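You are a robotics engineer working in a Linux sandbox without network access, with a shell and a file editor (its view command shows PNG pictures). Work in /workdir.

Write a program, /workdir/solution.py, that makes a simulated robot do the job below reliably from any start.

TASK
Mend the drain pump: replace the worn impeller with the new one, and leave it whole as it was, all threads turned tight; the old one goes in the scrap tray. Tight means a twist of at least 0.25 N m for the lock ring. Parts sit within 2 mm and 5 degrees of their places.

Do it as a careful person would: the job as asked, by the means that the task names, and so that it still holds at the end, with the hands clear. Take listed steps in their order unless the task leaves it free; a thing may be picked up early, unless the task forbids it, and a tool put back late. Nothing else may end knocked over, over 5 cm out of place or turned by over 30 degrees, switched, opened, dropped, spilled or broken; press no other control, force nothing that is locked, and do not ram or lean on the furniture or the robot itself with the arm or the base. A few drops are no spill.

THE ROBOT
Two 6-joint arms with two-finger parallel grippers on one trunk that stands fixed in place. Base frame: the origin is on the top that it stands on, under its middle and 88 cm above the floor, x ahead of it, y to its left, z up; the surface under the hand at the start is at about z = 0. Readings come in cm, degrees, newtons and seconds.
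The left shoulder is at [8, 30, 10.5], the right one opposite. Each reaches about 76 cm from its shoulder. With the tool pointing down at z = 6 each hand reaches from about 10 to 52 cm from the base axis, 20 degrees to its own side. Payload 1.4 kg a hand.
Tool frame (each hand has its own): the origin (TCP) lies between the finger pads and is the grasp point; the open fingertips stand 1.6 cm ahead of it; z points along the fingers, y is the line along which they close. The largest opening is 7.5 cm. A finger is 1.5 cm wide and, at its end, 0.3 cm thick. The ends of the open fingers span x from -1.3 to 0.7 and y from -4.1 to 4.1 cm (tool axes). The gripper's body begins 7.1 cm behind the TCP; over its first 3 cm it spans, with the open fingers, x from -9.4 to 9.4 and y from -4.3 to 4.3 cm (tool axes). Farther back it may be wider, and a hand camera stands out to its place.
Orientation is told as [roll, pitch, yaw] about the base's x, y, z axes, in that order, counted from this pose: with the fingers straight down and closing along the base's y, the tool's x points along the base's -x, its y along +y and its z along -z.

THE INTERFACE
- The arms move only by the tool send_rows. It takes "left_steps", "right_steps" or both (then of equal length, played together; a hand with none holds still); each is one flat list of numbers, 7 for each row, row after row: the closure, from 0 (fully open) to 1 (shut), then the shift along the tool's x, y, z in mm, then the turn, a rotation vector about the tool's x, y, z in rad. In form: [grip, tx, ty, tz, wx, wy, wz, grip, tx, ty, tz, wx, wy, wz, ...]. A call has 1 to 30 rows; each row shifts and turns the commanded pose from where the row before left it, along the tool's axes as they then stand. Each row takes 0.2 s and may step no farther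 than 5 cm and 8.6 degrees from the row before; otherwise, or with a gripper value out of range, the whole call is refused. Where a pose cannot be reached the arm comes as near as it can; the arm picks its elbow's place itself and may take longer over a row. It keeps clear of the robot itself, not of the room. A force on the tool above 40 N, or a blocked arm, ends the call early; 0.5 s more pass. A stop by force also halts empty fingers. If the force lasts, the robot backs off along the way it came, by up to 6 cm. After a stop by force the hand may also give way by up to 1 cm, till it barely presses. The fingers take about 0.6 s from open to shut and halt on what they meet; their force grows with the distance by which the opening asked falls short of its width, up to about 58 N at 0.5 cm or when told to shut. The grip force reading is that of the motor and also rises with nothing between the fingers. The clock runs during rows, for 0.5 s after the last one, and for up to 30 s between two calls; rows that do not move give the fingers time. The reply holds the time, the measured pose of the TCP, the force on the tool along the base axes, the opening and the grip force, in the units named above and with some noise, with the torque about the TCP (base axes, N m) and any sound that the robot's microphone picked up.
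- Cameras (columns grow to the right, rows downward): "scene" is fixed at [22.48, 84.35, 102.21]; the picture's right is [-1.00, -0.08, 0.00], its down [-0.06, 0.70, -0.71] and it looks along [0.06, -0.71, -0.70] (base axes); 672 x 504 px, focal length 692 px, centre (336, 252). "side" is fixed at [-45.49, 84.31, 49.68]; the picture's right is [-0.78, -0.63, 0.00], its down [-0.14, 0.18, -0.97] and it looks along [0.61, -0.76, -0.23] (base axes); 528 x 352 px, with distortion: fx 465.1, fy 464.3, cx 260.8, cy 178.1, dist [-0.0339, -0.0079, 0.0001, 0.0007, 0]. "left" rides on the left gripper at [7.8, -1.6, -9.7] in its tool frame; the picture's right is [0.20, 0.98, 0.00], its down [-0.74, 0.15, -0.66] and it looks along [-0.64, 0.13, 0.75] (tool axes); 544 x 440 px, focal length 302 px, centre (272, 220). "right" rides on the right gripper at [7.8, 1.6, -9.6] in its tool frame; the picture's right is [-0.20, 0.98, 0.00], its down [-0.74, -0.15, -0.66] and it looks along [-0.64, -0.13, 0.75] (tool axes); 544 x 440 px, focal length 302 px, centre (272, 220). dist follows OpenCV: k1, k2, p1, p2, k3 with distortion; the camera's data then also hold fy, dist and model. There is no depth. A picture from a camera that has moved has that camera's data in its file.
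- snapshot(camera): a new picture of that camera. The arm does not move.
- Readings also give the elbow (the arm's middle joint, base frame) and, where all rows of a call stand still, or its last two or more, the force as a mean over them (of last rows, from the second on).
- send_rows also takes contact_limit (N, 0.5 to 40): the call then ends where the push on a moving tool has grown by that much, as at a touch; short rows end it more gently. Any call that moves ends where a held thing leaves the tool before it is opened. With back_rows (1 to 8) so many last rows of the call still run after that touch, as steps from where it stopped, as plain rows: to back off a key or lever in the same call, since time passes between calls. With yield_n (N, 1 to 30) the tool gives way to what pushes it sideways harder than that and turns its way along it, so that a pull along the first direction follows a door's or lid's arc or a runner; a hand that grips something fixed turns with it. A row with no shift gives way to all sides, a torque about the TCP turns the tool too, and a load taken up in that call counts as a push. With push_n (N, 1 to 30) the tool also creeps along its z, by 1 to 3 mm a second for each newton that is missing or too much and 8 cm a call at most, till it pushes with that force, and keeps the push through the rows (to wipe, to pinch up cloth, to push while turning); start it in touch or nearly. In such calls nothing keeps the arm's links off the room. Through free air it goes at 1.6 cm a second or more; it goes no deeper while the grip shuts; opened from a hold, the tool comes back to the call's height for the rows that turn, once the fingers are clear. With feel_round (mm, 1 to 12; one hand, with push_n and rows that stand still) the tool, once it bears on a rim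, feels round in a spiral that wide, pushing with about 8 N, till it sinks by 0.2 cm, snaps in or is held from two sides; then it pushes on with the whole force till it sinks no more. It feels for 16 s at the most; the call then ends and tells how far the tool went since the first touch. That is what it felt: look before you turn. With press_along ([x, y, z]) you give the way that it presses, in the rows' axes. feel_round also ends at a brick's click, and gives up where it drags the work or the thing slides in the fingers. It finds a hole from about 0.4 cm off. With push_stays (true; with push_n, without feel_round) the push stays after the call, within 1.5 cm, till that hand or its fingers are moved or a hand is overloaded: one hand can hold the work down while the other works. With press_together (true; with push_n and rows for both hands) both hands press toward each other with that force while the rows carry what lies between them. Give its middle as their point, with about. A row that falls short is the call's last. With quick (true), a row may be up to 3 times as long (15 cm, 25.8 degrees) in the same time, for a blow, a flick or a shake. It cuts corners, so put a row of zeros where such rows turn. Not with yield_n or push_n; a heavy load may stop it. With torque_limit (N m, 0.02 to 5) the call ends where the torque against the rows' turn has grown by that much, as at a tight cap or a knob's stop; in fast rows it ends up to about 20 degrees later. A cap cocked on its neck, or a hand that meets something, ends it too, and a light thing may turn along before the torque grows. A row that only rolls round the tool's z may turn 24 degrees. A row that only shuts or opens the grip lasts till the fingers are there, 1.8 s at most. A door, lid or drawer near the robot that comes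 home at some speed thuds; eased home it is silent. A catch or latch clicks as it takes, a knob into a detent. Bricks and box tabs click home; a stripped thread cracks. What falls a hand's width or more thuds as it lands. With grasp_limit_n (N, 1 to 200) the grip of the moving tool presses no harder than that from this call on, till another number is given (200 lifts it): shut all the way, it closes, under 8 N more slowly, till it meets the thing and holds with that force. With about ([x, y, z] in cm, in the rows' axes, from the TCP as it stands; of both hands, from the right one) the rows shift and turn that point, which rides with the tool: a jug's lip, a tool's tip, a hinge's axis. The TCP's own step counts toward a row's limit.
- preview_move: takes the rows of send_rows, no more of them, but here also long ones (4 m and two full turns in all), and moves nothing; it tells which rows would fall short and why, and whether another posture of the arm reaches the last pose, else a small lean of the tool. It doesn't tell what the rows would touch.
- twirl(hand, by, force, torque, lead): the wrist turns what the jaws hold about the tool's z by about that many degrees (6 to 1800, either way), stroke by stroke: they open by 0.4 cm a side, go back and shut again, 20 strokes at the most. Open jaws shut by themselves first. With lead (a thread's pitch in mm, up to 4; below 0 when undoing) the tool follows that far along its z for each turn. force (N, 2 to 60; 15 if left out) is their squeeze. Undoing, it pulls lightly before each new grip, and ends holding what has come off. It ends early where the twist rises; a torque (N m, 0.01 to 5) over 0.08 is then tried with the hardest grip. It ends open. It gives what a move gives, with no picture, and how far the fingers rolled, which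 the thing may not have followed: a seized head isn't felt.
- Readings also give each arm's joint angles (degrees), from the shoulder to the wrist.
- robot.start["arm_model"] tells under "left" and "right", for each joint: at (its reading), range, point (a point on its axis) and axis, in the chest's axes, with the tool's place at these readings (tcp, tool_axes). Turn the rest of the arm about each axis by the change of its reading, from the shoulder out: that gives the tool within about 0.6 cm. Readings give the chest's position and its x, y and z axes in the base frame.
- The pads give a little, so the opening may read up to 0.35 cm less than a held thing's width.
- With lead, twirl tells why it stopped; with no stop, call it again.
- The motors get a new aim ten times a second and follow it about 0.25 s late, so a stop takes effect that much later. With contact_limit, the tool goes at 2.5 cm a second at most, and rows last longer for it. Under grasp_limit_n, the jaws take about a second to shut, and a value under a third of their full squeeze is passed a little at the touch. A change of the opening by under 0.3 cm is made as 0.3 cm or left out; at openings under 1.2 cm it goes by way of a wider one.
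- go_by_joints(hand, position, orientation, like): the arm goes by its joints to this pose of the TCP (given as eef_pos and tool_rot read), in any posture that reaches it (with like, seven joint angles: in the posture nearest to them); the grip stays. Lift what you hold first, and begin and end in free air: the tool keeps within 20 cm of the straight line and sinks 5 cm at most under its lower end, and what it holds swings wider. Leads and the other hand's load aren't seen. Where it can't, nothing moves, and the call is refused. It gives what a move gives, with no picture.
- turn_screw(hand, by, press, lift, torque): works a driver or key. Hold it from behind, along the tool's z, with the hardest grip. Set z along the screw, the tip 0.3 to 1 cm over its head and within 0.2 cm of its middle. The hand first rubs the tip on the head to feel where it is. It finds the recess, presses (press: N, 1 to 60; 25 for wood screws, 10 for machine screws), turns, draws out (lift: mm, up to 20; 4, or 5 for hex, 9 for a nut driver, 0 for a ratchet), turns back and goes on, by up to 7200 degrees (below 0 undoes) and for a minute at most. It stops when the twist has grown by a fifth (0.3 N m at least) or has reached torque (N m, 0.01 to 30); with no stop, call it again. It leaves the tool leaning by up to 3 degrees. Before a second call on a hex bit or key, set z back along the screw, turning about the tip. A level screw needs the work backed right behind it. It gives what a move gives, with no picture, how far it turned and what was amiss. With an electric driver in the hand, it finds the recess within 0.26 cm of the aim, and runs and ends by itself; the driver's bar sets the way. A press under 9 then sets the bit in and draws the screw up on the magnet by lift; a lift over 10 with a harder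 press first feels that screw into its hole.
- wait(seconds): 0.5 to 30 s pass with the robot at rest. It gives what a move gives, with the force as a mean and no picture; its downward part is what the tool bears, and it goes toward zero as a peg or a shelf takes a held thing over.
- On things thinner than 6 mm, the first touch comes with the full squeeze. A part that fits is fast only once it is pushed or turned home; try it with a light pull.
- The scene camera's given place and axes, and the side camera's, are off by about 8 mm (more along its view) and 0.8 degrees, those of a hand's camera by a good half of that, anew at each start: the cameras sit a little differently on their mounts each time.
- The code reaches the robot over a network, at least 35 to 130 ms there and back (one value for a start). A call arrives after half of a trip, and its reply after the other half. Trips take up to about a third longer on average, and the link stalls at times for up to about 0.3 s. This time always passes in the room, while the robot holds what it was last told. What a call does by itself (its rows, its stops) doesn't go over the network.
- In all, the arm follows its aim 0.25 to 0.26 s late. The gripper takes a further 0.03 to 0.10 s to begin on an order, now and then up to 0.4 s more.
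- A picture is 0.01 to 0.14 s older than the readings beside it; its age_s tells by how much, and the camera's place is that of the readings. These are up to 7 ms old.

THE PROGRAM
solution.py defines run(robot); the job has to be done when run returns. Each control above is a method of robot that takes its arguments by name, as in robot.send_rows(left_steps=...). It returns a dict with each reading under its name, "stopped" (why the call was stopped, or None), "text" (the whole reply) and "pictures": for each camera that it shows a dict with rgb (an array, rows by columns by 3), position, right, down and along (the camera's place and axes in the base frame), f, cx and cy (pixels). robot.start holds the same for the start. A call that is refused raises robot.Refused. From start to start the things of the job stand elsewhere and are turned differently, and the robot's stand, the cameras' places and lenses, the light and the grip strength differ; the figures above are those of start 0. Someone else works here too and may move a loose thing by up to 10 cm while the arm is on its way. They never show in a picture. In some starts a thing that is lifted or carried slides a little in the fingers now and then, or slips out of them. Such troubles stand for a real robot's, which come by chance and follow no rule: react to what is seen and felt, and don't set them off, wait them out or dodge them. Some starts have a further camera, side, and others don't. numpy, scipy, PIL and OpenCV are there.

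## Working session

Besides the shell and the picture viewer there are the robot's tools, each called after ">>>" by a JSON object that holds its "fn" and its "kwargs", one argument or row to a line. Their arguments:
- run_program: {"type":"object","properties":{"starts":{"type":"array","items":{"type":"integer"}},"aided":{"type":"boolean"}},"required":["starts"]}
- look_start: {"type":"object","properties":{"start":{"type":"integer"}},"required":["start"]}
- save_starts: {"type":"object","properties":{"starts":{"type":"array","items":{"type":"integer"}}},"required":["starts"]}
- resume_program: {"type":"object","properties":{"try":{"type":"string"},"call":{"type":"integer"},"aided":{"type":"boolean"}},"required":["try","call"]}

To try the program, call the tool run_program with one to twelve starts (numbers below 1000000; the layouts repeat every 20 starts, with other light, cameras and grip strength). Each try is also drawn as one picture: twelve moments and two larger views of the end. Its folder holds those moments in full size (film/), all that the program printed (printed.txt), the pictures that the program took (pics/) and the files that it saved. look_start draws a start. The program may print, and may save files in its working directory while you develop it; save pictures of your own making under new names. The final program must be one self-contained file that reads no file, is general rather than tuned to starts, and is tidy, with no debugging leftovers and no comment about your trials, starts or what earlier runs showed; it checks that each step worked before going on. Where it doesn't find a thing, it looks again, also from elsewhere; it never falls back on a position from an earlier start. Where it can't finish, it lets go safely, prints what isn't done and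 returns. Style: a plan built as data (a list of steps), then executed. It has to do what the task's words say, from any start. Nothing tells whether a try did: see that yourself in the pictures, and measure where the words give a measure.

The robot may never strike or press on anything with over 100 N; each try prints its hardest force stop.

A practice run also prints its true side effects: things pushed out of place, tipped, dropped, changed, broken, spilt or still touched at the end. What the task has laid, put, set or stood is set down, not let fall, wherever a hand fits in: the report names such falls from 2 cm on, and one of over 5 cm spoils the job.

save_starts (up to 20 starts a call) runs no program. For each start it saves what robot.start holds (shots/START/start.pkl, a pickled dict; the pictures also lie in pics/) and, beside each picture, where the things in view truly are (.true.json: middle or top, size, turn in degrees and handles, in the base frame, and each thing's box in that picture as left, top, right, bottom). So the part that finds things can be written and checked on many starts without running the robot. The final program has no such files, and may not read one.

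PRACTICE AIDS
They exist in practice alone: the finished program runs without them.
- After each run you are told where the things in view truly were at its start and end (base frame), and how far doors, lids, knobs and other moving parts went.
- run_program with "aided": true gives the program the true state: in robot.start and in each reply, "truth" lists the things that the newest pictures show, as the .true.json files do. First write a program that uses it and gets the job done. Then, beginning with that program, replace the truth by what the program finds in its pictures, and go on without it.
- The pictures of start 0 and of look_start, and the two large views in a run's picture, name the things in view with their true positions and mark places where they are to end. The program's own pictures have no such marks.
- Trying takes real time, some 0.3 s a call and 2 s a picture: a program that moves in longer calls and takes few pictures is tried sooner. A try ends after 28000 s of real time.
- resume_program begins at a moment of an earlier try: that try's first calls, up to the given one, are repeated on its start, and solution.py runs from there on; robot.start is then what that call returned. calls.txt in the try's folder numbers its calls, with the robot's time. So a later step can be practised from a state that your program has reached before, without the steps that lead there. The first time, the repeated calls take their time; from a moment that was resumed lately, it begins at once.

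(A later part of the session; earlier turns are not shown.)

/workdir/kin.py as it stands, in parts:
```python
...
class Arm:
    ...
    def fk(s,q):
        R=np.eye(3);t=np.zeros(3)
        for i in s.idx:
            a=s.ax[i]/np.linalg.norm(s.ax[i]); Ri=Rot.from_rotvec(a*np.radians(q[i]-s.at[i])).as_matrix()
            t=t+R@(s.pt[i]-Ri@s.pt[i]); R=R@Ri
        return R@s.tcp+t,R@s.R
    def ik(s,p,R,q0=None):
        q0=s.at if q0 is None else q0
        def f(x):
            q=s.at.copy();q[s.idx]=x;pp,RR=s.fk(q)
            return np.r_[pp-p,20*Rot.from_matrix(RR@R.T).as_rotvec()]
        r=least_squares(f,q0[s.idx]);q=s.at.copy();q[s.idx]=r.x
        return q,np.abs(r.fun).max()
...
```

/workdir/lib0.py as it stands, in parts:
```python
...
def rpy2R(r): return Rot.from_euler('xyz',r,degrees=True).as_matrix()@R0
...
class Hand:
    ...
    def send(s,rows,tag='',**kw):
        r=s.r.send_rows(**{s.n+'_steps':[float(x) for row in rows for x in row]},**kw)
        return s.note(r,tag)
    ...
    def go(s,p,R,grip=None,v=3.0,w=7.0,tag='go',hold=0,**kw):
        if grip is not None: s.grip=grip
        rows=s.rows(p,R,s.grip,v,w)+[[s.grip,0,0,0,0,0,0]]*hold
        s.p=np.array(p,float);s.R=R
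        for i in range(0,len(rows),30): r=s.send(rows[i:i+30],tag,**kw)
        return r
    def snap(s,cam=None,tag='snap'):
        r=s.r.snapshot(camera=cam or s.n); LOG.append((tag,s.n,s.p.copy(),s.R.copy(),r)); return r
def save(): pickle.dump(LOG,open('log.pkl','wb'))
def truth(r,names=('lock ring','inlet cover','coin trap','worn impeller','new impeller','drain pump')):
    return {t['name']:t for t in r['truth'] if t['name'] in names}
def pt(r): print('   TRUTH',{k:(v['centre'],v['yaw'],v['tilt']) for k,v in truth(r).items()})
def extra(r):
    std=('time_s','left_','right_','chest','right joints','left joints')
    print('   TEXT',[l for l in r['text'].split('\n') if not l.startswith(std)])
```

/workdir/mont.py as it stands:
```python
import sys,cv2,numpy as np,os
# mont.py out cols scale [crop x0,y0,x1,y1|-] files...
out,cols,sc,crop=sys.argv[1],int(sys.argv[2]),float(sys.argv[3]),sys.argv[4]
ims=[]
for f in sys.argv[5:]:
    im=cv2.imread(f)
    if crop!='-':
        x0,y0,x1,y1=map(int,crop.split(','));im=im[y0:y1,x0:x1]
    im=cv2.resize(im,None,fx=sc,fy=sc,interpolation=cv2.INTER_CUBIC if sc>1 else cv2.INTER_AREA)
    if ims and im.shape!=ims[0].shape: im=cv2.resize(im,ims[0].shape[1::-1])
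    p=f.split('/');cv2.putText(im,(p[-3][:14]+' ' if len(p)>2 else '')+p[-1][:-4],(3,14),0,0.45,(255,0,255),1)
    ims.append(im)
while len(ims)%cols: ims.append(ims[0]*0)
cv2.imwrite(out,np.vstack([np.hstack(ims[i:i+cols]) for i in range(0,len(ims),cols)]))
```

>>> {"fn": "run_program", "kwargs": {
  "starts": [2],
  "aided": true
}}

```text
start 2: the program ran to its end; ended at 50 s after 12 calls; force stops 0; side effects: dp ring is still touched; picture: runs/003_start2/film.png
truly, at the start (base frame, cm): coin trap middle [32.0, -5.0, 11.6], turned -90.0 degrees; inlet cover middle [32.0, -5.0, 13.0], turned -90.0 degrees; new impeller middle [33.3, 7.9, 2.7], turned -94.0 degrees; lock ring middle [32.0, -5.0, 11.0], turned -90.0 degrees; scrap top [39.0, -25.0, 1.3], turned -90.0 degrees; scrap tray middle [39.0, -25.0, 2.0], turned -90.0 degrees; wringer crank middle [34.5, 47.0, 14.5], turned to 0.0 degrees (shut 0.0, open 360.0); scrubbing brush middle [55.0, -35.0, 2.0], turned -165.0 degrees; wringer top roller middle [33.0, 47.0, 19.9], turned to -0.0 degrees (shut 0.0, open 360.0); crank washer crank middle [25.0, -41.0, 21.9], turned to -0.0 degrees (shut 0.0, open 360.0); drain pump middle [32.0, -5.0, 5.9], turned -90.0 degrees; pump board middle [33.0, -5.0, 1.0], turned -90.0 degrees; soap bar middle [58.0, -49.0, 1.7], turned -110.0 degrees; pump leaflet middle [57.0, -5.0, 14.3], turned -90.0 degrees; crank washer middle [25.0, -62.2, 12.0], turned 90.0 degrees
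truly, at the end (base frame, cm): coin trap middle [32.0, -5.0, 11.6], turned -90.0 degrees; inlet cover middle [32.0, -5.0, 13.0], turned -90.0 degrees; new impeller middle [33.3, 7.9, 2.7], turned -94.0 degrees; lock ring middle [32.0, -5.0, 11.1], turned 13.0 degrees; scrap top [39.0, -25.0, 1.3], turned -90.0 degrees; drain pump middle [32.0, -5.0, 5.9], turned -90.0 degrees; pump board middle [33.0, -5.0, 1.0], turned -90.0 degrees; wringer crank middle [34.5, 47.0, 14.5], turned to 0.0 degrees (shut 0.0, open 360.0); wringer top roller middle [33.0, 47.0, 19.9], turned to -0.0 degrees (shut 0.0, open 360.0); scrap tray middle [39.0, -25.0, 2.0], turned -90.0 degrees; pump leaflet middle [57.0, -5.0, 14.3], turned -90.0 degrees; crank washer crank middle [25.0, -41.0, 21.9], turned to -0.0 degrees (shut 0.0, open 360.0); scrubbing brush middle [55.0, -35.0, 2.0], turned -165.0 degrees
truly, parts that move: wringer crank turns from 0 (shut) to 360 (open) degrees: 0 at the start, 0 to 0 on the way, 0 at the end; wringer top roller turns from 0 (shut) to 360 (open) degrees: -0 at the start, -0 to -0 on the way, -0 at the end; crank washer crank turns from 0 (shut) to 360 (open) degrees: -0 at the start, -0 to -0 on the way, -0 at the end
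go         t=1.4 cmd[ 34. -26.  18.][ -0. -15.  10.] got[33.85, -26.18, 18.24][0.6, -14.0, 8.6] F[0.9, -0.4, 1.7] T[0.0, 0.02, -0.05] gap7.5 gf0.1 stop=None pics=[]
go         t=4.1 cmd[27.68 -9.16 18.  ][  0.   -15.    43.88] got[27.08, -9.58, 17.76][0.6, -13.8, 44.2] F[-2.1, -2.7, -2.3] T[0.0, 0.04, 0.05] gap7.5 gf0.0 stop=None pics=[]
go         t=6.1 cmd[29.84 -7.08 14.5 ][ 0.   -5.   43.88] got[29.73, -7.08, 14.38][0.5, -5.3, 44.2] F[-3.0, -2.0, -2.6] T[0.03, -0.03, 0.03] gap7.5 gf0.0 stop=None pics=[]
go         t=8.5 cmd[32.  -5.  13.5][ 0.    0.   43.88] got[31.78, -4.99, 13.64][0.4, -0.7, 44.3] F[-2.7, -3.0, -2.0] T[0.01, -0.03, 0.04] gap7.5 gf0.1 stop=None pics=[]
go         t=10.7 cmd[32.  -5.  11.3][ 0.    0.   43.88] got[31.85, -4.97, 11.96][0.4, -0.4, 44.2] F[1.1, 1.0, 0.8] T[0.02, -0.01, 0.03] gap7.5 gf0.1 stop=None pics=[]
   TRUTH {'coin trap': ([32.0, -5.0, 11.6], -90.0, 0), 'inlet cover': ([32.0, -5.0, 13.0], -90.0, 0), 'new impeller': ([33.3, 7.9, 2.7], -94.0, 0), 'lock ring': ([32.0, -5.0, 11.0], -90.0, 0), 'drain pump': ([32.0, -5.0, 5.9], -90.0, 0)}
twirl      t=49.9 cmd[32.  -5.  11.3][ 0.    0.   43.88] got[31.92, -5.31, 11.71][1.2, -0.4, 167.2] F[1.2, 2.0, 0.1] T[0.13, -0.01, 0.03] gap5.83 gf28.7 stop=the arm has no room for the strokes pics=[]
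   TEXT ['fingers rolled: -111.0', 'strokes: 5', 'stopped: the arm has no room for the strokes']
   TRUTH {'coin trap': ([32.0, -5.0, 11.6], -90.0, 0), 'inlet cover': ([32.0, -5.0, 13.0], -90.0, 0), 'new impeller': ([33.3, 7.9, 2.7], -94.0, 0), 'lock ring': ([32.0, -5.0, 11.1], 13.0, 0), 'drain pump': ([32.0, -5.0, 5.9], -90.0, 0)}
```

```bash
cd /workdir; P=runs/003_start2/pics; ls $P; python3 mont.py v/a.png 3 1 - $(ls $P/*.png | tail -n +5)
```

```text
000_left.json
000_left.png
000_right.json
000_right.png
000_scene.json
000_scene.png
000_side.json
000_side.png
003_right.json
003_right.png
006_right.json
006_right.png
008_right.json
008_right.png
010_right.json
010_right.png
013_right.json
013_right.png
014_scene.json
014_scene.png
```

View /workdir/v/a.png

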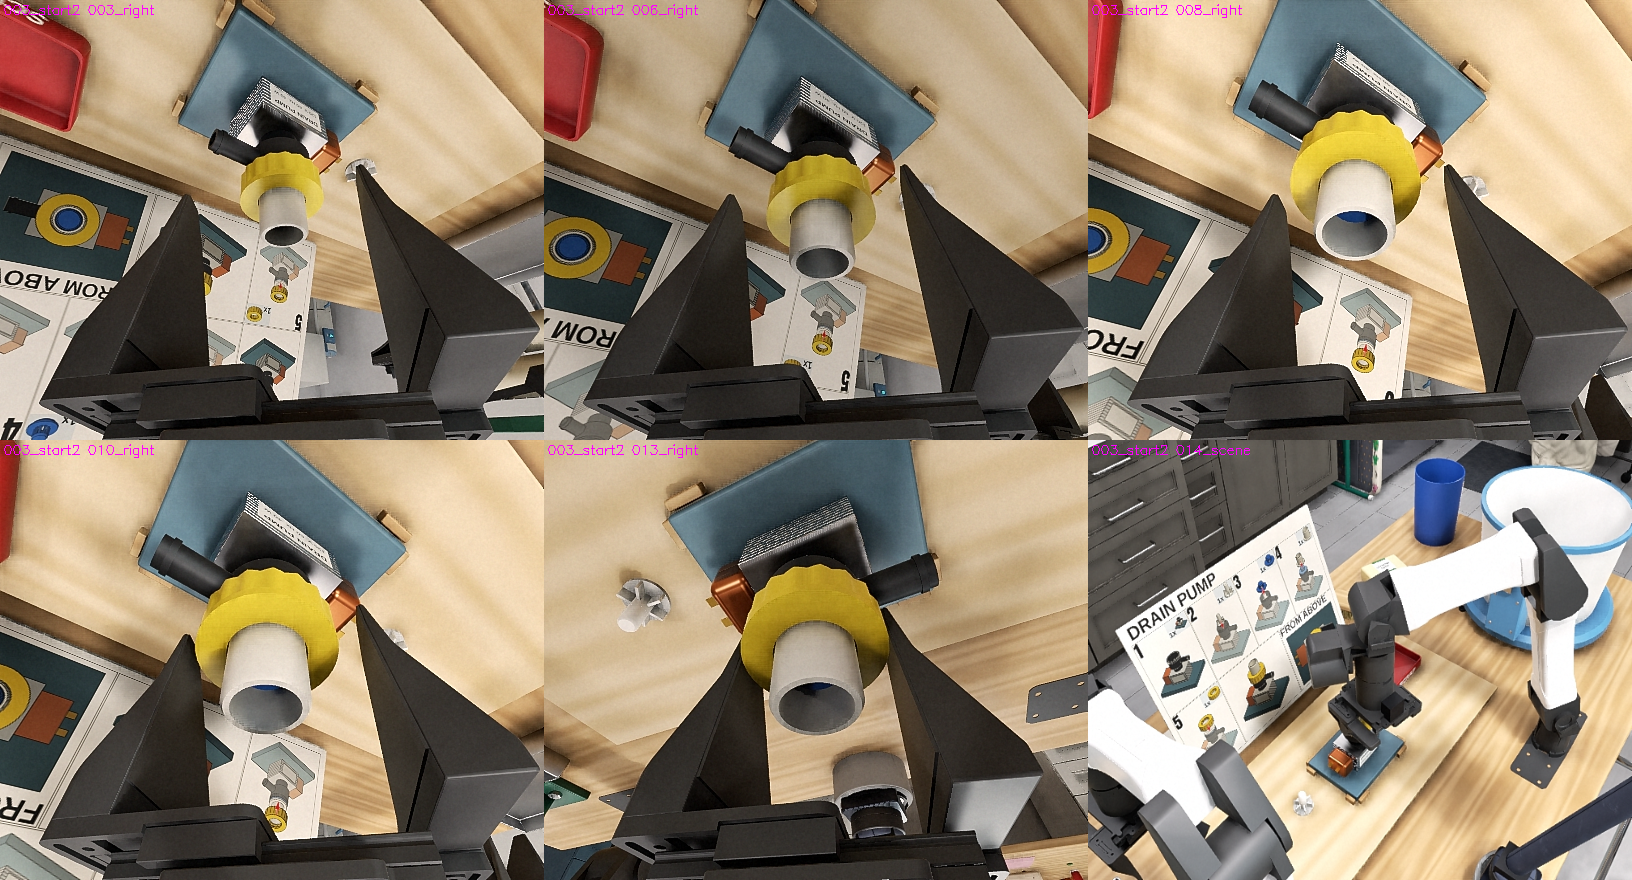

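```bash
cd /workdir; cat >> lib0.py <<'E'
def Rz(a): return Rot.from_rotvec([0,0,np.radians(a)]).as_matrix()
def roll(H,deg,dz=0,step=20,tag='roll',**kw):
    n=math.ceil(abs(deg)/step)
    rows=[[H.grip,0,0,dz*10/n,0,0,np.radians(deg)/n]]*n
    H.p=H.p+H.R[:,2]*dz;H.R=H.R@Rz(deg)
    return H.send(rows,tag,**kw)
def grip(H,g,n=1,**kw):
    H.grip=g;return H.send([[g,0,0,0,0,0,0]]*n,'grip',**kw)
def rt(r,name='lock ring'):
    t=truth(r).get(name);print('   ',name,t and (t['centre'],t['yaw'],t['tilt']))
E
cat > e3.py <<'E'
def run(robot):
    H=Hand(robot,'right')
    P=np.array(truth(robot.start)['lock ring']['centre'])
    az=np.degrees(np.arctan2(P[1]+30,P[0]-6));u=np.array([np.cos(np.radians(az)),np.sin(np.radians(az)),0])
    H.go([34,-26,18],rpy2R([0,-15,10]))
    H.go([P[0],P[1],18]-6*u,rpy2R([0,-15,az]),hold=5)
    H.go([P[0],P[1],14.5]-3*u,rpy2R([0,-5,az]),hold=5)
    H.go([P[0],P[1],13.5],rpy2R([0,0,az]),v=1,w=2,hold=5)
    H.go([P[0],P[1],11.0],rpy2R([0,0,az]),v=1,w=2,hold=5);H.snap()
    roll(H,90);H.snap()
    for i in range(4):
        grip(H,1,grasp_limit_n=40)
        for k in range(2):
            r=roll(H,-90,-0.075);extra(r);rt(r)
        rt(H.snap())
        grip(H,0);r=roll(H,180);rt(r)
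    H.snap('scene')
    save()
E
cat lib0.py e3.py > solution.py
```

```text
(no output)
```

>>> {"fn": "run_program", "kwargs": {
  "starts": [2],
  "aided": true
}}

```text
start 2: the program ran to its end; ended at 50 s after 33 calls; force stops 0; side effects: dp motor is still touched; picture: runs/004_start2/film.png
truly, at the start (base frame, cm): coin trap middle [32.0, -5.0, 11.6], turned -90.0 degrees; inlet cover middle [32.0, -5.0, 13.0], turned -90.0 degrees; new impeller middle [33.3, 7.9, 2.7], turned -94.0 degrees; lock ring middle [32.0, -5.0, 11.0], turned -90.0 degrees; scrap top [39.0, -25.0, 1.3], turned -90.0 degrees; scrap tray middle [39.0, -25.0, 2.0], turned -90.0 degrees; wringer crank middle [34.5, 47.0, 14.5], turned to 0.0 degrees (shut 0.0, open 360.0); scrubbing brush middle [55.0, -35.0, 2.0], turned -165.0 degrees; wringer top roller middle [33.0, 47.0, 19.9], turned to -0.0 degrees (shut 0.0, open 360.0); crank washer crank middle [25.0, -41.0, 21.9], turned to -0.0 degrees (shut 0.0, open 360.0); drain pump middle [32.0, -5.0, 5.9], turned -90.0 degrees; pump board middle [33.0, -5.0, 1.0], turned -90.0 degrees; soap bar middle [58.0, -49.0, 1.7], turned -110.0 degrees; pump leaflet middle [57.0, -5.0, 14.3], turned -90.0 degrees; crank washer middle [25.0, -62.2, 12.0], turned 90.0 degrees
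truly, at the end (base frame, cm): coin trap middle [31.8, -5.0, 11.6], turned -84.0 degrees; inlet cover middle [31.8, -5.0, 13.0], turned -64.0 degrees; new impeller middle [33.2, 7.9, 2.7], turned -94.0 degrees; lock ring middle [31.9, -5.0, 11.2], turned 173.0 degrees; scrap top [38.9, -25.0, 1.3], turned -90.0 degrees; drain pump middle [31.9, -5.0, 5.9], turned -90.0 degrees; pump board middle [32.9, -5.0, 1.0], turned -90.0 degrees; wringer crank middle [34.5, 47.0, 14.5], turned to 0.0 degrees (shut 0.0, open 360.0); scrap tray middle [38.9, -25.0, 2.0], turned -90.0 degrees; wringer top roller middle [33.0, 47.0, 19.9], turned to -0.0 degrees (shut 0.0, open 360.0); pump leaflet middle [57.0, -5.0, 14.3], turned -90.0 degrees; scrubbing brush middle [55.0, -35.0, 2.0], turned -165.0 degrees; crank washer crank middle [25.0, -41.0, 21.9], turned to -0.0 degrees (shut 0.0, open 360.0)
truly, parts that move: wringer crank turns from 0 (shut) to 360 (open) degrees: 0 at the start, 0 to 0 on the way, 0 at the end; wringer top roller turns from 0 (shut) to 360 (open) degrees: -0 at the start, -0 to -0 on the way, -0 at the end; crank washer crank turns from 0 (shut) to 360 (open) degrees: -0 at the start, -0 to -0 on the way, -0 at the end
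.38 gf0.1 stop=None pics=[]
roll       t=31.2 cmd[32.  -5.  11.3][  0.     0.   -46.12] got[35.29, -6.08, 10.87][3.0, -6.8, -40.9] F[8.0, -2.1, 2.6] T[-0.07, 0.09, 0.3] gap7.48 gf0.1 stop=None pics=[]
    lock ring ([31.9, -5.0, 11.1], 19.0, 0)
grip       t=33.9 cmd[32.  -5.  11.3][  0.     0.   -46.12] got[34.75, -7.35, 10.65][-0.1, -7.6, -47.6] F[6.4, -4.3, 0.7] T[0.02, 0.02, 0.05] gap0.0 gf23.7 stop=None pics=[]
roll       t=35.5 cmd[32.   -5.   11.37][ 0.    0.   43.88] got[35.27, -5.92, 11.36][-6.3, -5.6, 38.3] F[3.1, -4.5, -2.2] T[-0.07, -0.02, 0.02] gap0.0 gf23.8 stop=None pics=[]
   TEXT []
    lock ring ([31.9, -5.0, 11.1], 28.0, 0)
roll       t=37.0 cmd[32.   -5.   11.45][  0.     0.   133.88] got[34.84, -3.6, 11.51][-6.6, 1.8, 129.0] F[7.5, 5.3, 1.3] T[-0.1, -0.01, -0.07] gap0.0 gf23.6 stop=None pics=[]
   TEXT []
    lock ring ([31.9, -5.0, 11.1], 57.0, 0)
    lock ring ([31.9, -5.0, 11.1], 58.0, 0)
grip       t=38.4 cmd[32.   -5.   11.45][  0.     0.   133.88] got[37.2, -0.48, 12.95][-15.6, 1.1, 135.3] F[10.8, 7.8, 3.6] T[-0.22, 0.26, 0.09] gap7.38 gf0.0 stop=None pics=[]
roll       t=40.8 cmd[32.   -5.   11.45][  0.     0.   -46.12] got[35.25, -6.06, 10.96][3.1, -6.8, -40.9] F[10.2, -2.0, 2.7] T[-0.06, -0.07, 0.36] gap7.46 gf0.0 stop=None pics=[]
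    lock ring ([31.9, -5.0, 11.2], 133.0, 0)
grip       t=43.3 cmd[32.   -5.   11.45][  0.     0.   -46.12] got[35.06, -7.28, 10.72][0.6, -7.8, -47.8] F[0.5, -0.4, 0.5] T[0.04, 0.01, -0.02] gap0.0 gf6.0 stop=stopped in row 1 (right hand): the held thing left the tool; the commanded pose is now the measured one pics=[]
roll       t=44.9 cmd[32.   -5.   11.52][ 0.    0.   43.88] got[35.32, -6.86, 11.14][-7.7, -3.8, 37.3] F[-2.7, -2.2, -0.3] T[-0.01, 0.02, -0.05] gap0.0 gf6.6 stop=None pics=[]
   TEXT []
    lock ring ([31.9, -5.0, 11.2], 142.0, 0)
roll       t=46.4 cmd[32.  -5.  11.6][  0.     0.   133.88] got[37.23, -6.05, 11.23][-7.0, 8.1, 125.7] F[6.6, 5.0, 2.2] T[-0.07, 0.14, -0.23] gap0.0 gf6.8 stop=None pics=[]
   TEXT []
    lock ring ([31.9, -5.0, 11.2], 142.0, 0)
    lock ring ([31.9, -5.0, 11.2], 142.0, 0)
grip       t=47.6 cmd[32.  -5.  11.6][  0.     0.   133.88] got[39.94, -3.3, 12.56][-16.3, 8.1, 129.6] F[9.2, 5.7, 2.2] T[-0.08, 0.19, -0.39] gap7.38 gf0.1 stop=None pics=[]
roll       t=50.0 cmd[32.  -5.  11.6][  0.     0.   -46.12] got[34.21, -8.61, 10.73][-3.5, -8.2, -41.4] F[2.1, 1.7, 1.0] T[-0.06, 0.06, 0.04] gap7.48 gf0.1 stop=None pics=[]
    lock ring ([31.9, -5.0, 11.2], 173.0, 0)
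```

```bash
cd /workdir; sed -n 4,26p runs/004_start2/printed.txt | cut -c1-260; P=runs/004_start2/pics; python3 mont.py v/a.png 3 0.8 - $(ls $P/*.png | tail -n +5 | head -3)
```

```text
go         t=8.4 cmd[32.  -5.  13.5][ 0.    0.   43.88] got[31.88, -5.01, 13.73][0.4, -0.6, 44.2] F[-3.5, -3.2, -2.0] T[0.01, -0.01, 0.02] gap7.5 gf0.0 stop=None pics=[]
go         t=10.5 cmd[32. -5. 11.][ 0.    0.   43.88] got[31.88, -4.97, 11.54][0.4, -0.1, 44.2] F[1.1, 0.1, 0.3] T[-0.02, 0.03, 0.02] gap7.5 gf0.0 stop=None pics=[]
roll       t=12.1 cmd[32. -5. 11.][  0.     0.   -46.12] got[35.35, -5.96, 10.73][3.1, -6.8, -41.4] F[9.7, -0.4, 2.7] T[-0.05, 0.0, 0.3] gap7.48 gf0.0 stop=None pics=[]
grip       t=14.7 cmd[32. -5. 11.][  0.     0.   -46.12] got[34.59, -7.47, 10.47][-0.5, -7.6, -47.5] F[6.8, -4.1, -0.1] T[0.03, 0.09, 0.05] gap0.0 gf2.9 stop=None pics=[]
roll       t=16.3 cmd[32.   -5.   11.07][ 0.    0.   43.88] got[35.38, -6.01, 11.21][-6.4, -5.4, 38.1] F[4.9, -4.3, -1.2] T[-0.06, 0.27, -0.08] gap0.0 gf3.5 stop=None pics=[]
   TEXT []
    lock ring ([32.0, -5.0, 11.0], -89.0, 0)
roll       t=17.8 cmd[32.   -5.   11.15][  0.     0.   133.88] got[34.79, -3.38, 11.43][-7.0, 1.2, 129.4] F[5.7, 4.5, 3.1] T[-0.1, 0.09, -0.05] gap0.0 gf2.9 stop=None pics=[]
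   TEXT []
    lock ring ([32.0, -5.0, 11.0], -89.0, 0)
    lock ring ([32.0, -5.0, 11.0], -89.0, 0)
grip       t=19.0 cmd[32.   -5.   11.15][  0.     0.   133.88] got[37.28, -0.23, 12.89][-16.2, 1.2, 135.6] F[10.6, 7.0, 1.7] T[-0.19, 0.29, 0.08] gap7.38 gf0.0 stop=None pics=[]
roll       t=21.4 cmd[32.   -5.   11.15][  0.     0.   -46.12] got[35.37, -6.49, 10.46][2.2, -7.4, -40.5] F[9.2, -3.4, 0.5] T[0.04, -0.01, 0.42] gap7.48 gf0.1 stop=None pics=[]
    lock ring ([32.0, -5.0, 11.0], -69.0, 0)
grip       t=24.1 cmd[32.   -5.   11.15][  0.     0.   -46.12] got[34.85, -7.29, 10.41][0.0, -7.5, -47.7] F[7.5, -3.3, 0.1] T[-0.02, 0.08, 0.07] gap0.0 gf13.6 stop=None pics=[]
roll       t=25.9 cmd[32.   -5.   11.22][ 0.    0.   43.88] got[35.39, -5.69, 11.21][-5.7, -5.8, 41.3] F[2.6, -4.7, -2.8] T[-0.03, -0.03, -0.02] gap0.0 gf13.6 stop=None pics=[]
   TEXT []
    lock ring ([32.0, -5.0, 11.0], -58.0, 0)
roll       t=27.4 cmd[32.  -5.  11.3][  0.     0.   133.88] got[34.97, -3.61, 11.46][-6.9, 1.8, 128.8] F[6.3, 5.1, 2.0] T[-0.08, 0.01, -0.1] gap0.0 gf13.5 stop=None pics=[]
   TEXT []
    lock ring ([32.0, -5.0, 11.0], -53.0, 0)
    lock ring ([32.0, -5.0, 11.0], -53.0, 0)
grip       t=28.8 cmd[32.  -5.  11.3][  0.     0.   133.88] got[37.3, -0.58, 12.91][-15.9, 1.5, 135.1] F[10.7, 7.6, 1.4] T[-0.2, 0.3, 0.08] gap7.38 gf0.1 stop=None pics=[]
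```

View /workdir/v/a.png

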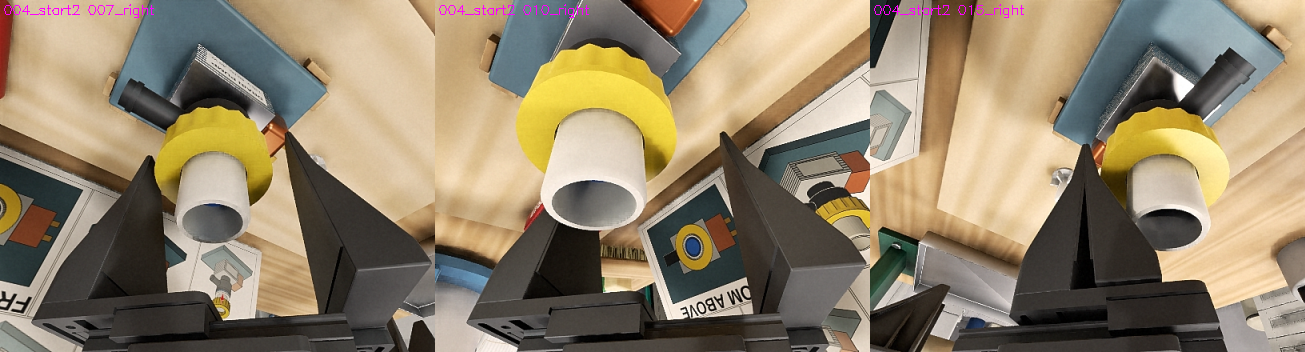

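```bash
cd /workdir; cat > jerr.py <<'E'
import sys,pickle,numpy as np
from kin import *
np.set_printoptions(precision=2,suppress=True,linewidth=200)
for run in sys.argv[1:]:
    s=int(run.split('start')[1].split('_')[0].rstrip('/'))%20
    d=pickle.load(open(f'shots/{s}/start.pkl','rb'))
    A={h:Arm(d,h) for h in('left','right')};prev={h:A[h].at for h in A}
    for tag,n,p,R,r in pickle.load(open(run+'/log.pkl','rb')):
        if tag=='snap':continue
        q=np.array(r[n+'_joint angles']);qc,e=A[n].ik(p,R,q);pf,Rf=A[n].fk(q)
        i=A[n].idx
        print(f'{tag:6s}',n[0],'move',(qc-prev[n])[i].round(1),'meas-cmd',(q-qc)[i],'fkerr',pf-r[n+'_eef_pos']);prev[n]=qc
E
python3 jerr.py runs/002_start2 runs/003_start2
```

```text
go     r move [  7.6 -25.4  12.4  -2.9   0.2  -2.7] meas-cmd [-0.35  0.7  -1.3   0.99 -0.32  0.69] fkerr [-0.02  0.01 -0.02]
go     r move [35.7  3.9 -4.1  0.2  0.5  1.8] meas-cmd [-0.18 -0.53  0.92  0.71 -0.7  -0.5 ] fkerr [-0.    0.02  0.02]
go     r move [ -0.   13.4 -13.9   0.5  -0.   -0. ] meas-cmd [-0.08 -0.87  1.32  0.35 -0.5  -0.3 ] fkerr [-0.01 -0.04  0.06]
go     r move [  0.  -15.7  24.1 -23.4   0.    0. ] meas-cmd [-0.08  0.94 -1.19  3.05 -0.6  -0.2 ] fkerr [-0.01 -0.    0.04]
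go     r move [  0.  -17.2  15.1   2.    0.    0. ] meas-cmd [-0.28  0.31 -1.03 -0.89 -0.4  -0.4 ] fkerr [-0.02 -0.04  0.  ]
go     r move [  0.   -8.   20.8 -17.8   0.    0. ] meas-cmd [-0.18  1.08 -1.2   3.13 -0.4  -0.2 ] fkerr [-0.01 -0.03  0.  ]
wait   r move [ 0. -0. -0.  0. -0.  0.] meas-cmd [-0.18  0.88 -1.    1.33 -0.4  -0.2 ] fkerr [-0.05 -0.02 -0.03]
go     r move [ -0.   18.7 -37.4  38.7  -0.   -0. ] meas-cmd [-0.18 -0.84  1.41 -4.47 -0.2  -0.6 ] fkerr [-0.02 -0.01  0.02]
go     l move [ 14.9 -13.2  15.9  -3.2   0.8 -24.2] meas-cmd [-0.37  1.29 -1.06  0.78 -0.7   1.72] fkerr [ 0.04  0.01 -0.01]
go     l move [ 23.4  16.  -14.8  -1.2  -0.   23.4] meas-cmd [-0.17 -1.1   1.27  0.14 -0.4  -1.18] fkerr [ 0.01  0.01 -0.02]
go     l move [-0.   0.3  4.1 -4.4  0.  -0. ] meas-cmd [-0.07 -1.04 -0.79  0.93 -0.4  -0.38] fkerr [-0.05 -0.01 -0.01]
go     l move [ -0.  -26.7  36.3 -39.6  -0.   -0. ] meas-cmd [-0.16  1.28 -1.18  2.1  -0.38 -0.28] fkerr [ 0.   -0.02 -0.01]
go     r move [  7.6 -26.6  18.2  -7.6   0.2  -2.7] meas-cmd [-0.65  0.75 -1.34  1.69 -0.42  0.69] fkerr [-0.01  0.01 -0.02]
go     r move [35.7  3.9 -4.   0.1  0.5  1.8] meas-cmd [-0.18 -0.55  1.05  0.7  -0.7  -0.5 ] fkerr [ 0.03 -0.02  0.  ]
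go     r move [ -0.   15.2 -10.1   4.9  -0.   -0. ] meas-cmd [-0.08 -0.57  0.96 -0.7  -0.6  -0.4 ] fkerr [-0.03  0.    0.02]
go     r move [ -0.   12.7 -15.3   7.6  -0.   -0. ] meas-cmd [ 0.02 -1.23  1.37 -0.94 -0.4  -0.3 ] fkerr [ 0.04 -0.03  0.03]
go     r move [ 0.  -0.8  6.2 -5.5  0.   0. ] meas-cmd [ 0.02 -0.55 -0.76  0.92 -0.4  -0.3 ] fkerr [-0.   -0.03  0.02]
twirl  r move [-0. -0.  0. -0.  0. -0.] meas-cmd [   6.12  -15.35   20.54   -3.98    0.2  -117.2 ] fkerr [-0.03 -0.    0.01]
```

```bash
cd /workdir; cat > e3.py <<'E'
def run(robot):
    H=Hand(robot,'right')
    P=np.array(truth(robot.start)['lock ring']['centre'])
    az=np.degrees(np.arctan2(P[1]+30,P[0]-6));u=np.array([np.cos(np.radians(az)),np.sin(np.radians(az)),0])
    H.go([34,-26,18],rpy2R([0,-15,10]))
    H.go([P[0],P[1],18]-6*u,rpy2R([0,-15,az]),hold=5)
    H.go([P[0],P[1],14.5]-3*u,rpy2R([0,-5,az]),hold=5)
    H.go([P[0],P[1],13.5],rpy2R([0,0,az]),v=1,w=2,hold=5)
    H.go([P[0],P[1],10.8],rpy2R([0,0,az]),v=1,w=2,hold=5)
    roll(H,az-35);H.snap()
    for i in range(9):
        grip(H,1,grasp_limit_n=40)
        r=roll(H,-110,-0.09);extra(r);rt(r)
        if i%3==2: H.snap()
        grip(H,0);r=roll(H,110);pt(r)
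    H.snap()
    save()
E
cat lib0.py e3.py > solution.py
```

```text
(no output)
```

>>> {"fn": "run_program", "kwargs": {
  "starts": [2],
  "aided": true
}}

```text
start 2: the program ran to its end; ended at 63 s after 47 calls; force stops 0; side effects: none; picture: runs/005_start2/film.png
truly, at the start (base frame, cm): coin trap middle [32.0, -5.0, 11.6], turned -90.0 degrees; inlet cover middle [32.0, -5.0, 13.0], turned -90.0 degrees; new impeller middle [33.3, 7.9, 2.7], turned -94.0 degrees; lock ring middle [32.0, -5.0, 11.0], turned -90.0 degrees; scrap top [39.0, -25.0, 1.3], turned -90.0 degrees; scrap tray middle [39.0, -25.0, 2.0], turned -90.0 degrees; wringer crank middle [34.5, 47.0, 14.5], turned to 0.0 degrees (shut 0.0, open 360.0); scrubbing brush middle [55.0, -35.0, 2.0], turned -165.0 degrees; wringer top roller middle [33.0, 47.0, 19.9], turned to -0.0 degrees (shut 0.0, open 360.0); crank washer crank middle [25.0, -41.0, 21.9], turned to -0.0 degrees (shut 0.0, open 360.0); drain pump middle [32.0, -5.0, 5.9], turned -90.0 degrees; pump board middle [33.0, -5.0, 1.0], turned -90.0 degrees; soap bar middle [58.0, -49.0, 1.7], turned -110.0 degrees; pump leaflet middle [57.0, -5.0, 14.3], turned -90.0 degrees; crank washer middle [25.0, -62.2, 12.0], turned 90.0 degrees
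truly, at the end (base frame, cm): coin trap middle [32.0, -5.0, 11.6], turned -63.0 degrees; inlet cover middle [32.0, -5.0, 13.0], turned -36.0 degrees; new impeller middle [33.3, 7.9, 2.7], turned -94.0 degrees; lock ring middle [32.0, -5.0, 11.6], turned 140.0 degrees; scrap top [39.0, -25.0, 1.3], turned -90.0 degrees; drain pump middle [32.0, -5.0, 5.9], turned -90.0 degrees; pump board middle [33.0, -5.0, 1.0], turned -90.0 degrees; wringer crank middle [34.5, 47.0, 14.5], turned to 0.0 degrees (shut 0.0, open 360.0); wringer top roller middle [33.0, 47.0, 19.9], turned to -0.0 degrees (shut 0.0, open 360.0); scrap tray middle [39.0, -25.0, 2.0], turned -90.0 degrees; pump leaflet middle [57.0, -5.0, 14.3], turned -90.0 degrees; crank washer crank middle [25.0, -41.0, 21.9], turned to -0.0 degrees (shut 0.0, open 360.0); scrubbing brush middle [55.0, -35.0, 2.0], turned -165.0 degrees
truly, parts that move: wringer crank turns from 0 (shut) to 360 (open) degrees: 0 at the start, 0 to 0 on the way, 0 at the end; wringer top roller turns from 0 (shut) to 360 (open) degrees: -0 at the start, -0 to -0 on the way, -0 at the end; crank washer crank turns from 0 (shut) to 360 (open) degrees: -0 at the start, -0 to -0 on the way, -0 at the end
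[32.   -5.   11.43][  0.   0. 145.] got[32.05, -5.18, 11.21][0.6, 0.4, 144.1] F[1.6, 2.5, 1.1] T[-0.08, 0.02, -0.05] gap7.5 gf0.0 stop=None pics=[]
roll       t=51.6 cmd[32.   -5.   11.43][ 0.  0. 35.] got[32.21, -5.21, 11.43][-0.3, -1.0, 40.1] F[-1.4, -1.3, -1.3] T[0.04, -0.02, 0.01] gap7.5 gf0.2 stop=None pics=[]
   TRUTH {'coin trap': ([32.0, -5.0, 11.6], -90.0, 0), 'inlet cover': ([32.0, -5.0, 13.0], -90.0, 0), 'new impeller': ([33.3, 7.9, 2.7], -94.0, 0), 'lock ring': ([32.0, -5.0, 11.6], -71.0, 0), 'drain pump': ([32.0, -5.0, 5.9], -90.0, 0)}
grip       t=52.9 cmd[32.   -5.   11.43][ 0.  0. 35.] got[32.06, -5.0, 11.41][-0.2, -1.1, 36.0] F[-2.1, -1.5, 0.3] T[0.02, -0.04, 0.06] gap5.81 gf36.1 stop=None pics=[]
roll       t=54.6 cmd[32.   -5.   11.52][  0.   0. 145.] got[31.86, -5.27, 11.43][0.4, -0.1, 139.3] F[0.7, 1.1, 2.5] T[0.06, -0.08, -0.06] gap5.81 gf35.6 stop=None pics=[]
   TEXT []
    lock ring ([32.0, -5.1, 11.7], 32.0, 4)
grip       t=55.6 cmd[32.   -5.   11.52][  0.   0. 145.] got[32.03, -5.11, 11.39][0.6, -0.1, 144.2] F[1.2, 1.4, 1.5] T[-0.04, 0.02, -0.04] gap7.5 gf0.1 stop=None pics=[]
roll       t=57.3 cmd[32.   -5.   11.52][ 0.  0. 35.] got[32.13, -5.08, 11.42][0.1, -0.9, 40.0] F[-2.3, -1.5, -1.7] T[0.05, 0.03, 0.0] gap7.5 gf0.2 stop=None pics=[]
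   TRUTH {'coin trap': ([32.0, -5.0, 11.6], -90.0, 0), 'inlet cover': ([32.0, -5.0, 13.0], -90.0, 0), 'new impeller': ([33.3, 7.9, 2.7], -94.0, 0), 'lock ring': ([32.0, -5.0, 11.6], 35.0, 0), 'drain pump': ([32.0, -5.0, 5.9], -90.0, 0)}
grip       t=58.6 cmd[32.   -5.   11.52][ 0.  0. 35.] got[32.05, -5.01, 11.43][-0.2, -0.8, 35.9] F[-1.6, -1.8, -0.2] T[-0.01, -0.06, 0.03] gap5.81 gf39.6 stop=None pics=[]
roll       t=60.4 cmd[32.   -5.   11.61][  0.   0. 145.] got[31.98, -5.17, 10.98][1.0, -0.2, 139.5] F[1.7, 2.7, 1.3] T[-0.01, 0.01, -0.02] gap5.68 gf33.3 stop=None pics=[]
   TEXT []
    lock ring ([32.1, -4.9, 12.0], 133.0, 2)
grip       t=61.4 cmd[32.   -5.   11.61][  0.   0. 145.] got[32.04, -5.05, 10.83][1.5, -0.3, 144.1] F[2.0, 3.3, 0.5] T[-0.02, 0.04, -0.06] gap7.48 gf0.1 stop=None pics=[]
roll       t=63.1 cmd[32.   -5.   11.61][ 0.  0. 35.] got[32.14, -5.14, 11.52][0.2, -0.8, 40.0] F[-1.4, -0.4, -1.1] T[0.02, 0.03, 0.0] gap7.48 gf0.1 stop=None pics=[]
   TRUTH {'coin trap': ([32.0, -5.0, 11.6], -63.0, 0), 'inlet cover': ([32.0, -5.0, 13.0], -36.0, 0), 'new impeller': ([33.3, 7.9, 2.7], -94.0, 0), 'lock ring': ([32.0, -5.0, 11.6], 140.0, 0), 'drain pump': ([32.0, -5.0, 5.9], -90.0, 0)}
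```

```bash
cd /workdir; R=$(ls -d runs/* | tail -1); sed -n 5,100p $R/printed.txt | grep -v "TEXT \[\]" | sed "s/'new impeller.*'lock/'lock/; s/, 'drain pump.*//; s/pics=.*//" | cut -c1-220
```

```text
go         t=10.7 cmd[32.  -5.  10.8][ 0.    0.   43.88] got[31.89, -4.98, 11.41][0.4, -0.4, 44.2] F[1.0, 0.0, 0.3] T[-0.02, 0.03, 0.02] gap7.5 gf0.0 stop=None 
roll       t=11.4 cmd[32.  -5.  10.8][ 0.  0. 35.] got[31.8, -4.87, 11.37][0.4, -0.3, 37.6] F[0.0, 0.8, 0.5] T[0.01, 0.08, 0.03] gap7.5 gf0.2 stop=None 
grip       t=12.6 cmd[32.  -5.  10.8][ 0.  0. 35.] got[32.01, -5.1, 11.35][-0.1, -0.3, 35.6] F[1.1, -1.3, 3.0] T[0.25, 0.3, 0.1] gap5.76 gf40.6 stop=None 
roll       t=14.4 cmd[32.   -5.   10.89][  0.   0. 145.] got[31.97, -5.26, 11.38][-0.4, -0.2, 140.1] F[-1.6, -3.0, 2.4] T[0.96, -0.46, -0.06] gap5.76 gf40.6 stop=None 
    lock ring ([32.0, -5.0, 11.1], 14.0, 0)
grip       t=15.4 cmd[32.   -5.   10.89][  0.   0. 145.] got[32.06, -5.13, 11.34][-0.2, -0.2, 143.8] F[0.4, 0.4, 1.8] T[-0.04, 0.05, -0.02] gap7.46 gf0.1 stop=None 
roll       t=17.1 cmd[32.   -5.   10.89][ 0.  0. 35.] got[32.08, -5.14, 11.05][0.2, -0.8, 40.1] F[-1.6, -1.9, -1.4] T[0.03, 0.02, 0.0] gap7.46 gf0.1 stop=None 
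   TRUTH {'coin trap': ([32.0, -5.0, 11.6], -90.0, 0), 'inlet cover': ([32.0, -5.0, 13.0], -90.0, 0), 'lock ring': ([32.0, -5.0, 11.1], 16.0, 0)
grip       t=18.5 cmd[32.   -5.   10.89][ 0.  0. 35.] got[32.03, -5.03, 11.04][-0.2, -0.8, 36.1] F[-1.8, -1.8, -0.1] T[0.14, 0.02, 0.08] gap5.8 gf39.8 stop=None 
roll       t=20.2 cmd[32.   -5.   10.98][  0.   0. 145.] got[31.91, -5.24, 11.07][-0.1, 0.1, 138.3] F[-1.3, -0.9, 2.0] T[0.68, -0.59, -0.1] gap5.8 gf40.5 stop=None 
    lock ring ([32.0, -5.0, 11.2], 118.0, 0)
grip       t=21.2 cmd[32.   -5.   10.98][  0.   0. 145.] got[32.07, -5.07, 11.04][0.4, 0.1, 144.0] F[0.1, 2.0, 0.9] T[-0.03, 0.01, -0.03] gap7.5 gf0.0 stop=None 
roll       t=22.9 cmd[32.   -5.   10.98][ 0.  0. 35.] got[32.07, -5.26, 11.18][-0.1, -0.7, 40.1] F[-4.3, -3.1, -1.4] T[0.01, -0.01, 0.02] gap7.5 gf0.0 stop=None 
   TRUTH {'coin trap': ([32.0, -5.0, 11.6], -90.0, 0), 'inlet cover': ([32.0, -5.0, 13.0], -90.0, 0), 'lock ring': ([32.0, -5.0, 11.2], 121.0, 0)
grip       t=24.1 cmd[32.   -5.   10.98][ 0.  0. 35.] got[31.94, -5.13, 11.16][-0.3, -0.6, 35.9] F[-2.1, -3.5, 0.5] T[0.07, -0.06, 0.06] gap5.76 gf40.5 stop=None 
roll       t=26.0 cmd[32.   -5.   11.07][  0.   0. 145.] got[32.0, -5.27, 11.27][0.4, 0.3, 141.3] F[-1.3, 0.3, 4.1] T[0.53, -0.53, -0.07] gap5.75 gf39.6 stop=None 
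    lock ring ([32.0, -5.0, 11.3], -135.0, 0)
grip       t=27.0 cmd[32.   -5.   11.07][  0.   0. 145.] got[32.11, -5.14, 11.07][0.4, 0.3, 143.9] F[1.9, 1.8, 1.4] T[-0.02, -0.01, -0.05] gap7.5 gf0.1 stop=None 
roll       t=28.8 cmd[32.   -5.   11.07][ 0.  0. 35.] got[32.13, -5.27, 11.14][-0.2, -0.9, 40.0] F[-2.9, -1.8, -1.7] T[0.04, -0.01, 0.03] gap7.5 gf0.1 stop=None 
   TRUTH {'coin trap': ([32.0, -5.0, 11.6], -90.0, 0), 'inlet cover': ([32.0, -5.0, 13.0], -90.0, 0), 'lock ring': ([32.0, -5.0, 11.3], -134.0, 0)
grip       t=30.1 cmd[32.   -5.   11.07][ 0.  0. 35.] got[31.93, -5.14, 11.11][-0.4, -0.6, 35.9] F[-4.8, -2.7, 0.6] T[0.06, -0.1, 0.07] gap5.76 gf40.9 stop=None 
roll       t=31.9 cmd[32.   -5.   11.16][  0.   0. 145.] got[31.97, -5.27, 11.16][0.0, 0.3, 138.3] F[0.0, -1.0, 0.6] T[0.77, -0.46, -0.04] gap5.75 gf40.0 stop=None 
    lock ring ([32.0, -5.0, 11.3], -31.0, 0)
grip       t=32.8 cmd[32.   -5.   11.16][  0.   0. 145.] got[32.12, -5.12, 11.09][0.5, 0.3, 144.2] F[0.9, 2.6, 1.5] T[-0.01, -0.02, -0.02] gap7.45 gf0.0 stop=None 
roll       t=34.5 cmd[32.   -5.   11.16][ 0.  0. 35.] got[32.16, -5.3, 11.2][-0.2, -0.8, 40.0] F[-3.6, -3.4, -1.6] T[0.05, -0.04, -0.01] gap7.45 gf0.1 stop=None 
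   TRUTH {'coin trap': ([32.0, -5.0, 11.6], -90.0, 0), 'inlet cover': ([32.0, -5.0, 13.0], -90.0, 0), 'lock ring': ([32.0, -5.0, 11.3], -28.0, 0)
grip       t=35.7 cmd[32.   -5.   11.16][ 0.  0. 35.] got[32.03, -5.08, 11.25][-0.3, -0.7, 35.9] F[-1.8, -2.1, -0.1] T[0.04, -0.02, 0.05] gap5.8 gf36.8 stop=None 
roll       t=37.5 cmd[32.   -5.   11.25][  0.   0. 145.] got[31.96, -5.26, 11.26][0.0, 0.3, 138.3] F[-1.7, 0.0, 2.7] T[0.59, -0.55, -0.09] gap5.8 gf36.3 stop=None 
    lock ring ([32.0, -5.0, 11.4], 74.0, 0)
grip       t=38.4 cmd[32.   -5.   11.25][  0.   0. 145.] got[32.08, -5.12, 11.23][0.5, 0.2, 144.0] F[0.7, 1.6, -0.1] T[0.01, -0.01, -0.03] gap7.5 gf0.1 stop=None 
roll       t=40.2 cmd[32.   -5.   11.25][ 0.  0. 35.] got[32.19, -5.26, 11.25][-0.2, -0.9, 40.1] F[-1.9, -2.9, -1.5] T[0.02, -0.01, 0.01] gap7.5 gf0.0 stop=None 
   TRUTH {'coin trap': ([32.0, -5.0, 11.6], -90.0, 0), 'inlet cover': ([32.0, -5.0, 13.0], -90.0, 0), 'lock ring': ([32.0, -5.0, 11.4], 77.0, 0)
grip       t=41.3 cmd[32.   -5.   11.25][ 0.  0. 35.] got[32.03, -5.1, 11.27][-0.3, -0.8, 36.1] F[-3.0, -2.0, 0.1] T[0.01, -0.07, 0.05] gap5.76 gf40.9 stop=None 
roll       t=43.0 cmd[32.   -5.   11.34][  0.   0. 145.] got[31.92, -5.23, 11.28][0.1, 0.3, 138.4] F[-1.5, -0.1, 2.1] T[0.51, -0.64, -0.05] gap5.76 gf40.1 stop=None 
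    lock ring ([32.0, -5.0, 11.5], 179.0, 0)
grip       t=44.0 cmd[32.   -5.   11.34][  0.   0. 145.] got[32.05, -5.12, 11.13][0.6, 0.1, 144.1] F[1.4, 1.9, 1.7] T[-0.05, 0.02, -0.04] gap7.46 gf0.1 stop=None 
roll       t=45.8 cmd[32.   -5.   11.34][ 0.  0. 35.] got[32.13, -5.3, 11.31][-0.1, -0.8, 39.9] F[-2.8, -3.5, -1.3] T[0.02, -0.06, -0.01] gap7.46 gf0.0 stop=None 
   TRUTH {'coin trap': ([32.0, -5.0, 11.6], -90.0, 0), 'inlet cover': ([32.0, -5.0, 13.0], -90.0, 0), 'lock ring': ([32.0, -5.0, 11.5], -178.0, 0)
grip       t=47.1 cmd[32.   -5.   11.34][ 0.  0. 35.] got[32.01, -5.12, 11.32][-0.4, -0.7, 35.7] F[-1.8, -1.2, -0.8] T[-0.11, -0.27, 0.06] gap5.75 gf40.1 stop=None 
roll       t=48.9 cmd[32.   -5.   11.43][  0.   0. 145.] got[32.0, -5.27, 11.43][0.1, 0.5, 138.9] F[0.4, 1.4, 4.6] T[0.05, -0.18, -0.04] gap5.75 gf39.6 stop=None 
    lock ring ([32.0, -5.0, 11.6], -75.0, 1)
grip       t=49.8 cmd[32.   -5.   11.43][  0.   0. 145.] got[32.05, -5.18, 11.21][0.6, 0.4, 144.1] F[1.6, 2.5, 1.1] T[-0.08, 0.02, -0.05] gap7.5 gf0.0 stop=None 
roll       t=51.6 cmd[32.   -5.   11.43][ 0.  0. 35.] got[32.21, -5.21, 11.43][-0.3, -1.0, 40.1] F[-1.4, -1.3, -1.3] T[0.04, -0.02, 0.01] gap7.5 gf0.2 stop=None 
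   TRUTH {'coin trap': ([32.0, -5.0, 11.6], -90.0, 0), 'inlet cover': ([32.0, -5.0, 13.0], -90.0, 0), 'lock ring': ([32.0, -5.0, 11.6], -71.0, 0)
grip       t=52.9 cmd[32.   -5.   11.43][ 0.  0. 35.] got[32.06, -5.0, 11.41][-0.2, -1.1, 36.0] F[-2.1, -1.5, 0.3] T[0.02, -0.04, 0.06] gap5.81 gf36.1 stop=None 
roll       t=54.6 cmd[32.   -5.   11.52][  0.   0. 145.] got[31.86, -5.27, 11.43][0.4, -0.1, 139.3] F[0.7, 1.1, 2.5] T[0.06, -0.08, -0.06] gap5.81 gf35.6 stop=None 
    lock ring ([32.0, -5.1, 11.7], 32.0, 4)
grip       t=55.6 cmd[32.   -5.   11.52][  0.   0. 145.] got[32.03, -5.11, 11.39][0.6, -0.1, 144.2] F[1.2, 1.4, 1.5] T[-0.04, 0.02, -0.04] gap7.5 gf0.1 stop=None 
roll       t=57.3 cmd[32.   -5.   11.52][ 0.  0. 35.] got[32.13, -5.08, 11.42][0.1, -0.9, 40.0] F[-2.3, -1.5, -1.7] T[0.05, 0.03, 0.0] gap7.5 gf0.2 stop=None 
   TRUTH {'coin trap': ([32.0, -5.0, 11.6], -90.0, 0), 'inlet cover': ([32.0, -5.0, 13.0], -90.0, 0), 'lock ring': ([32.0, -5.0, 11.6], 35.0, 0)
grip       t=58.6 cmd[32.   -5.   11.52][ 0.  0. 35.] got[32.05, -5.01, 11.43][-0.2, -0.8, 35.9] F[-1.6, -1.8, -0.2] T[-0.01, -0.06, 0.03] gap5.81 gf39.6 stop=None 
roll       t=60.4 cmd[32.   -5.   11.61][  0.   0. 145.] got[31.98, -5.17, 10.98][1.0, -0.2, 139.5] F[1.7, 2.7, 1.3] T[-0.01, 0.01, -0.02] gap5.68 gf33.3 stop=None 
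    lock ring ([32.1, -4.9, 12.0], 133.0, 2)
grip       t=61.4 cmd[32.   -5.   11.61][  0.   0. 145.] got[32.04, -5.05, 10.83][1.5, -0.3, 144.1] F[2.0, 3.3, 0.5] T[-0.02, 0.04, -0.06] gap7.48 gf0.1 stop=None 
roll       t=63.1 cmd[32.   -5.   11.61][ 0.  0. 35.] got[32.14, -5.14, 11.52][0.2, -0.8, 40.0] F[-1.4, -0.4, -1.1] T[0.02, 0.03, 0.0] gap7.48 gf0.1 stop=None 
   TRUTH {'coin trap': ([32.0, -5.0, 11.6], -63.0, 0), 'inlet cover': ([32.0, -5.0, 13.0], -36.0, 0), 'lock ring': ([32.0, -5.0, 11.6], 140.0, 0)
```

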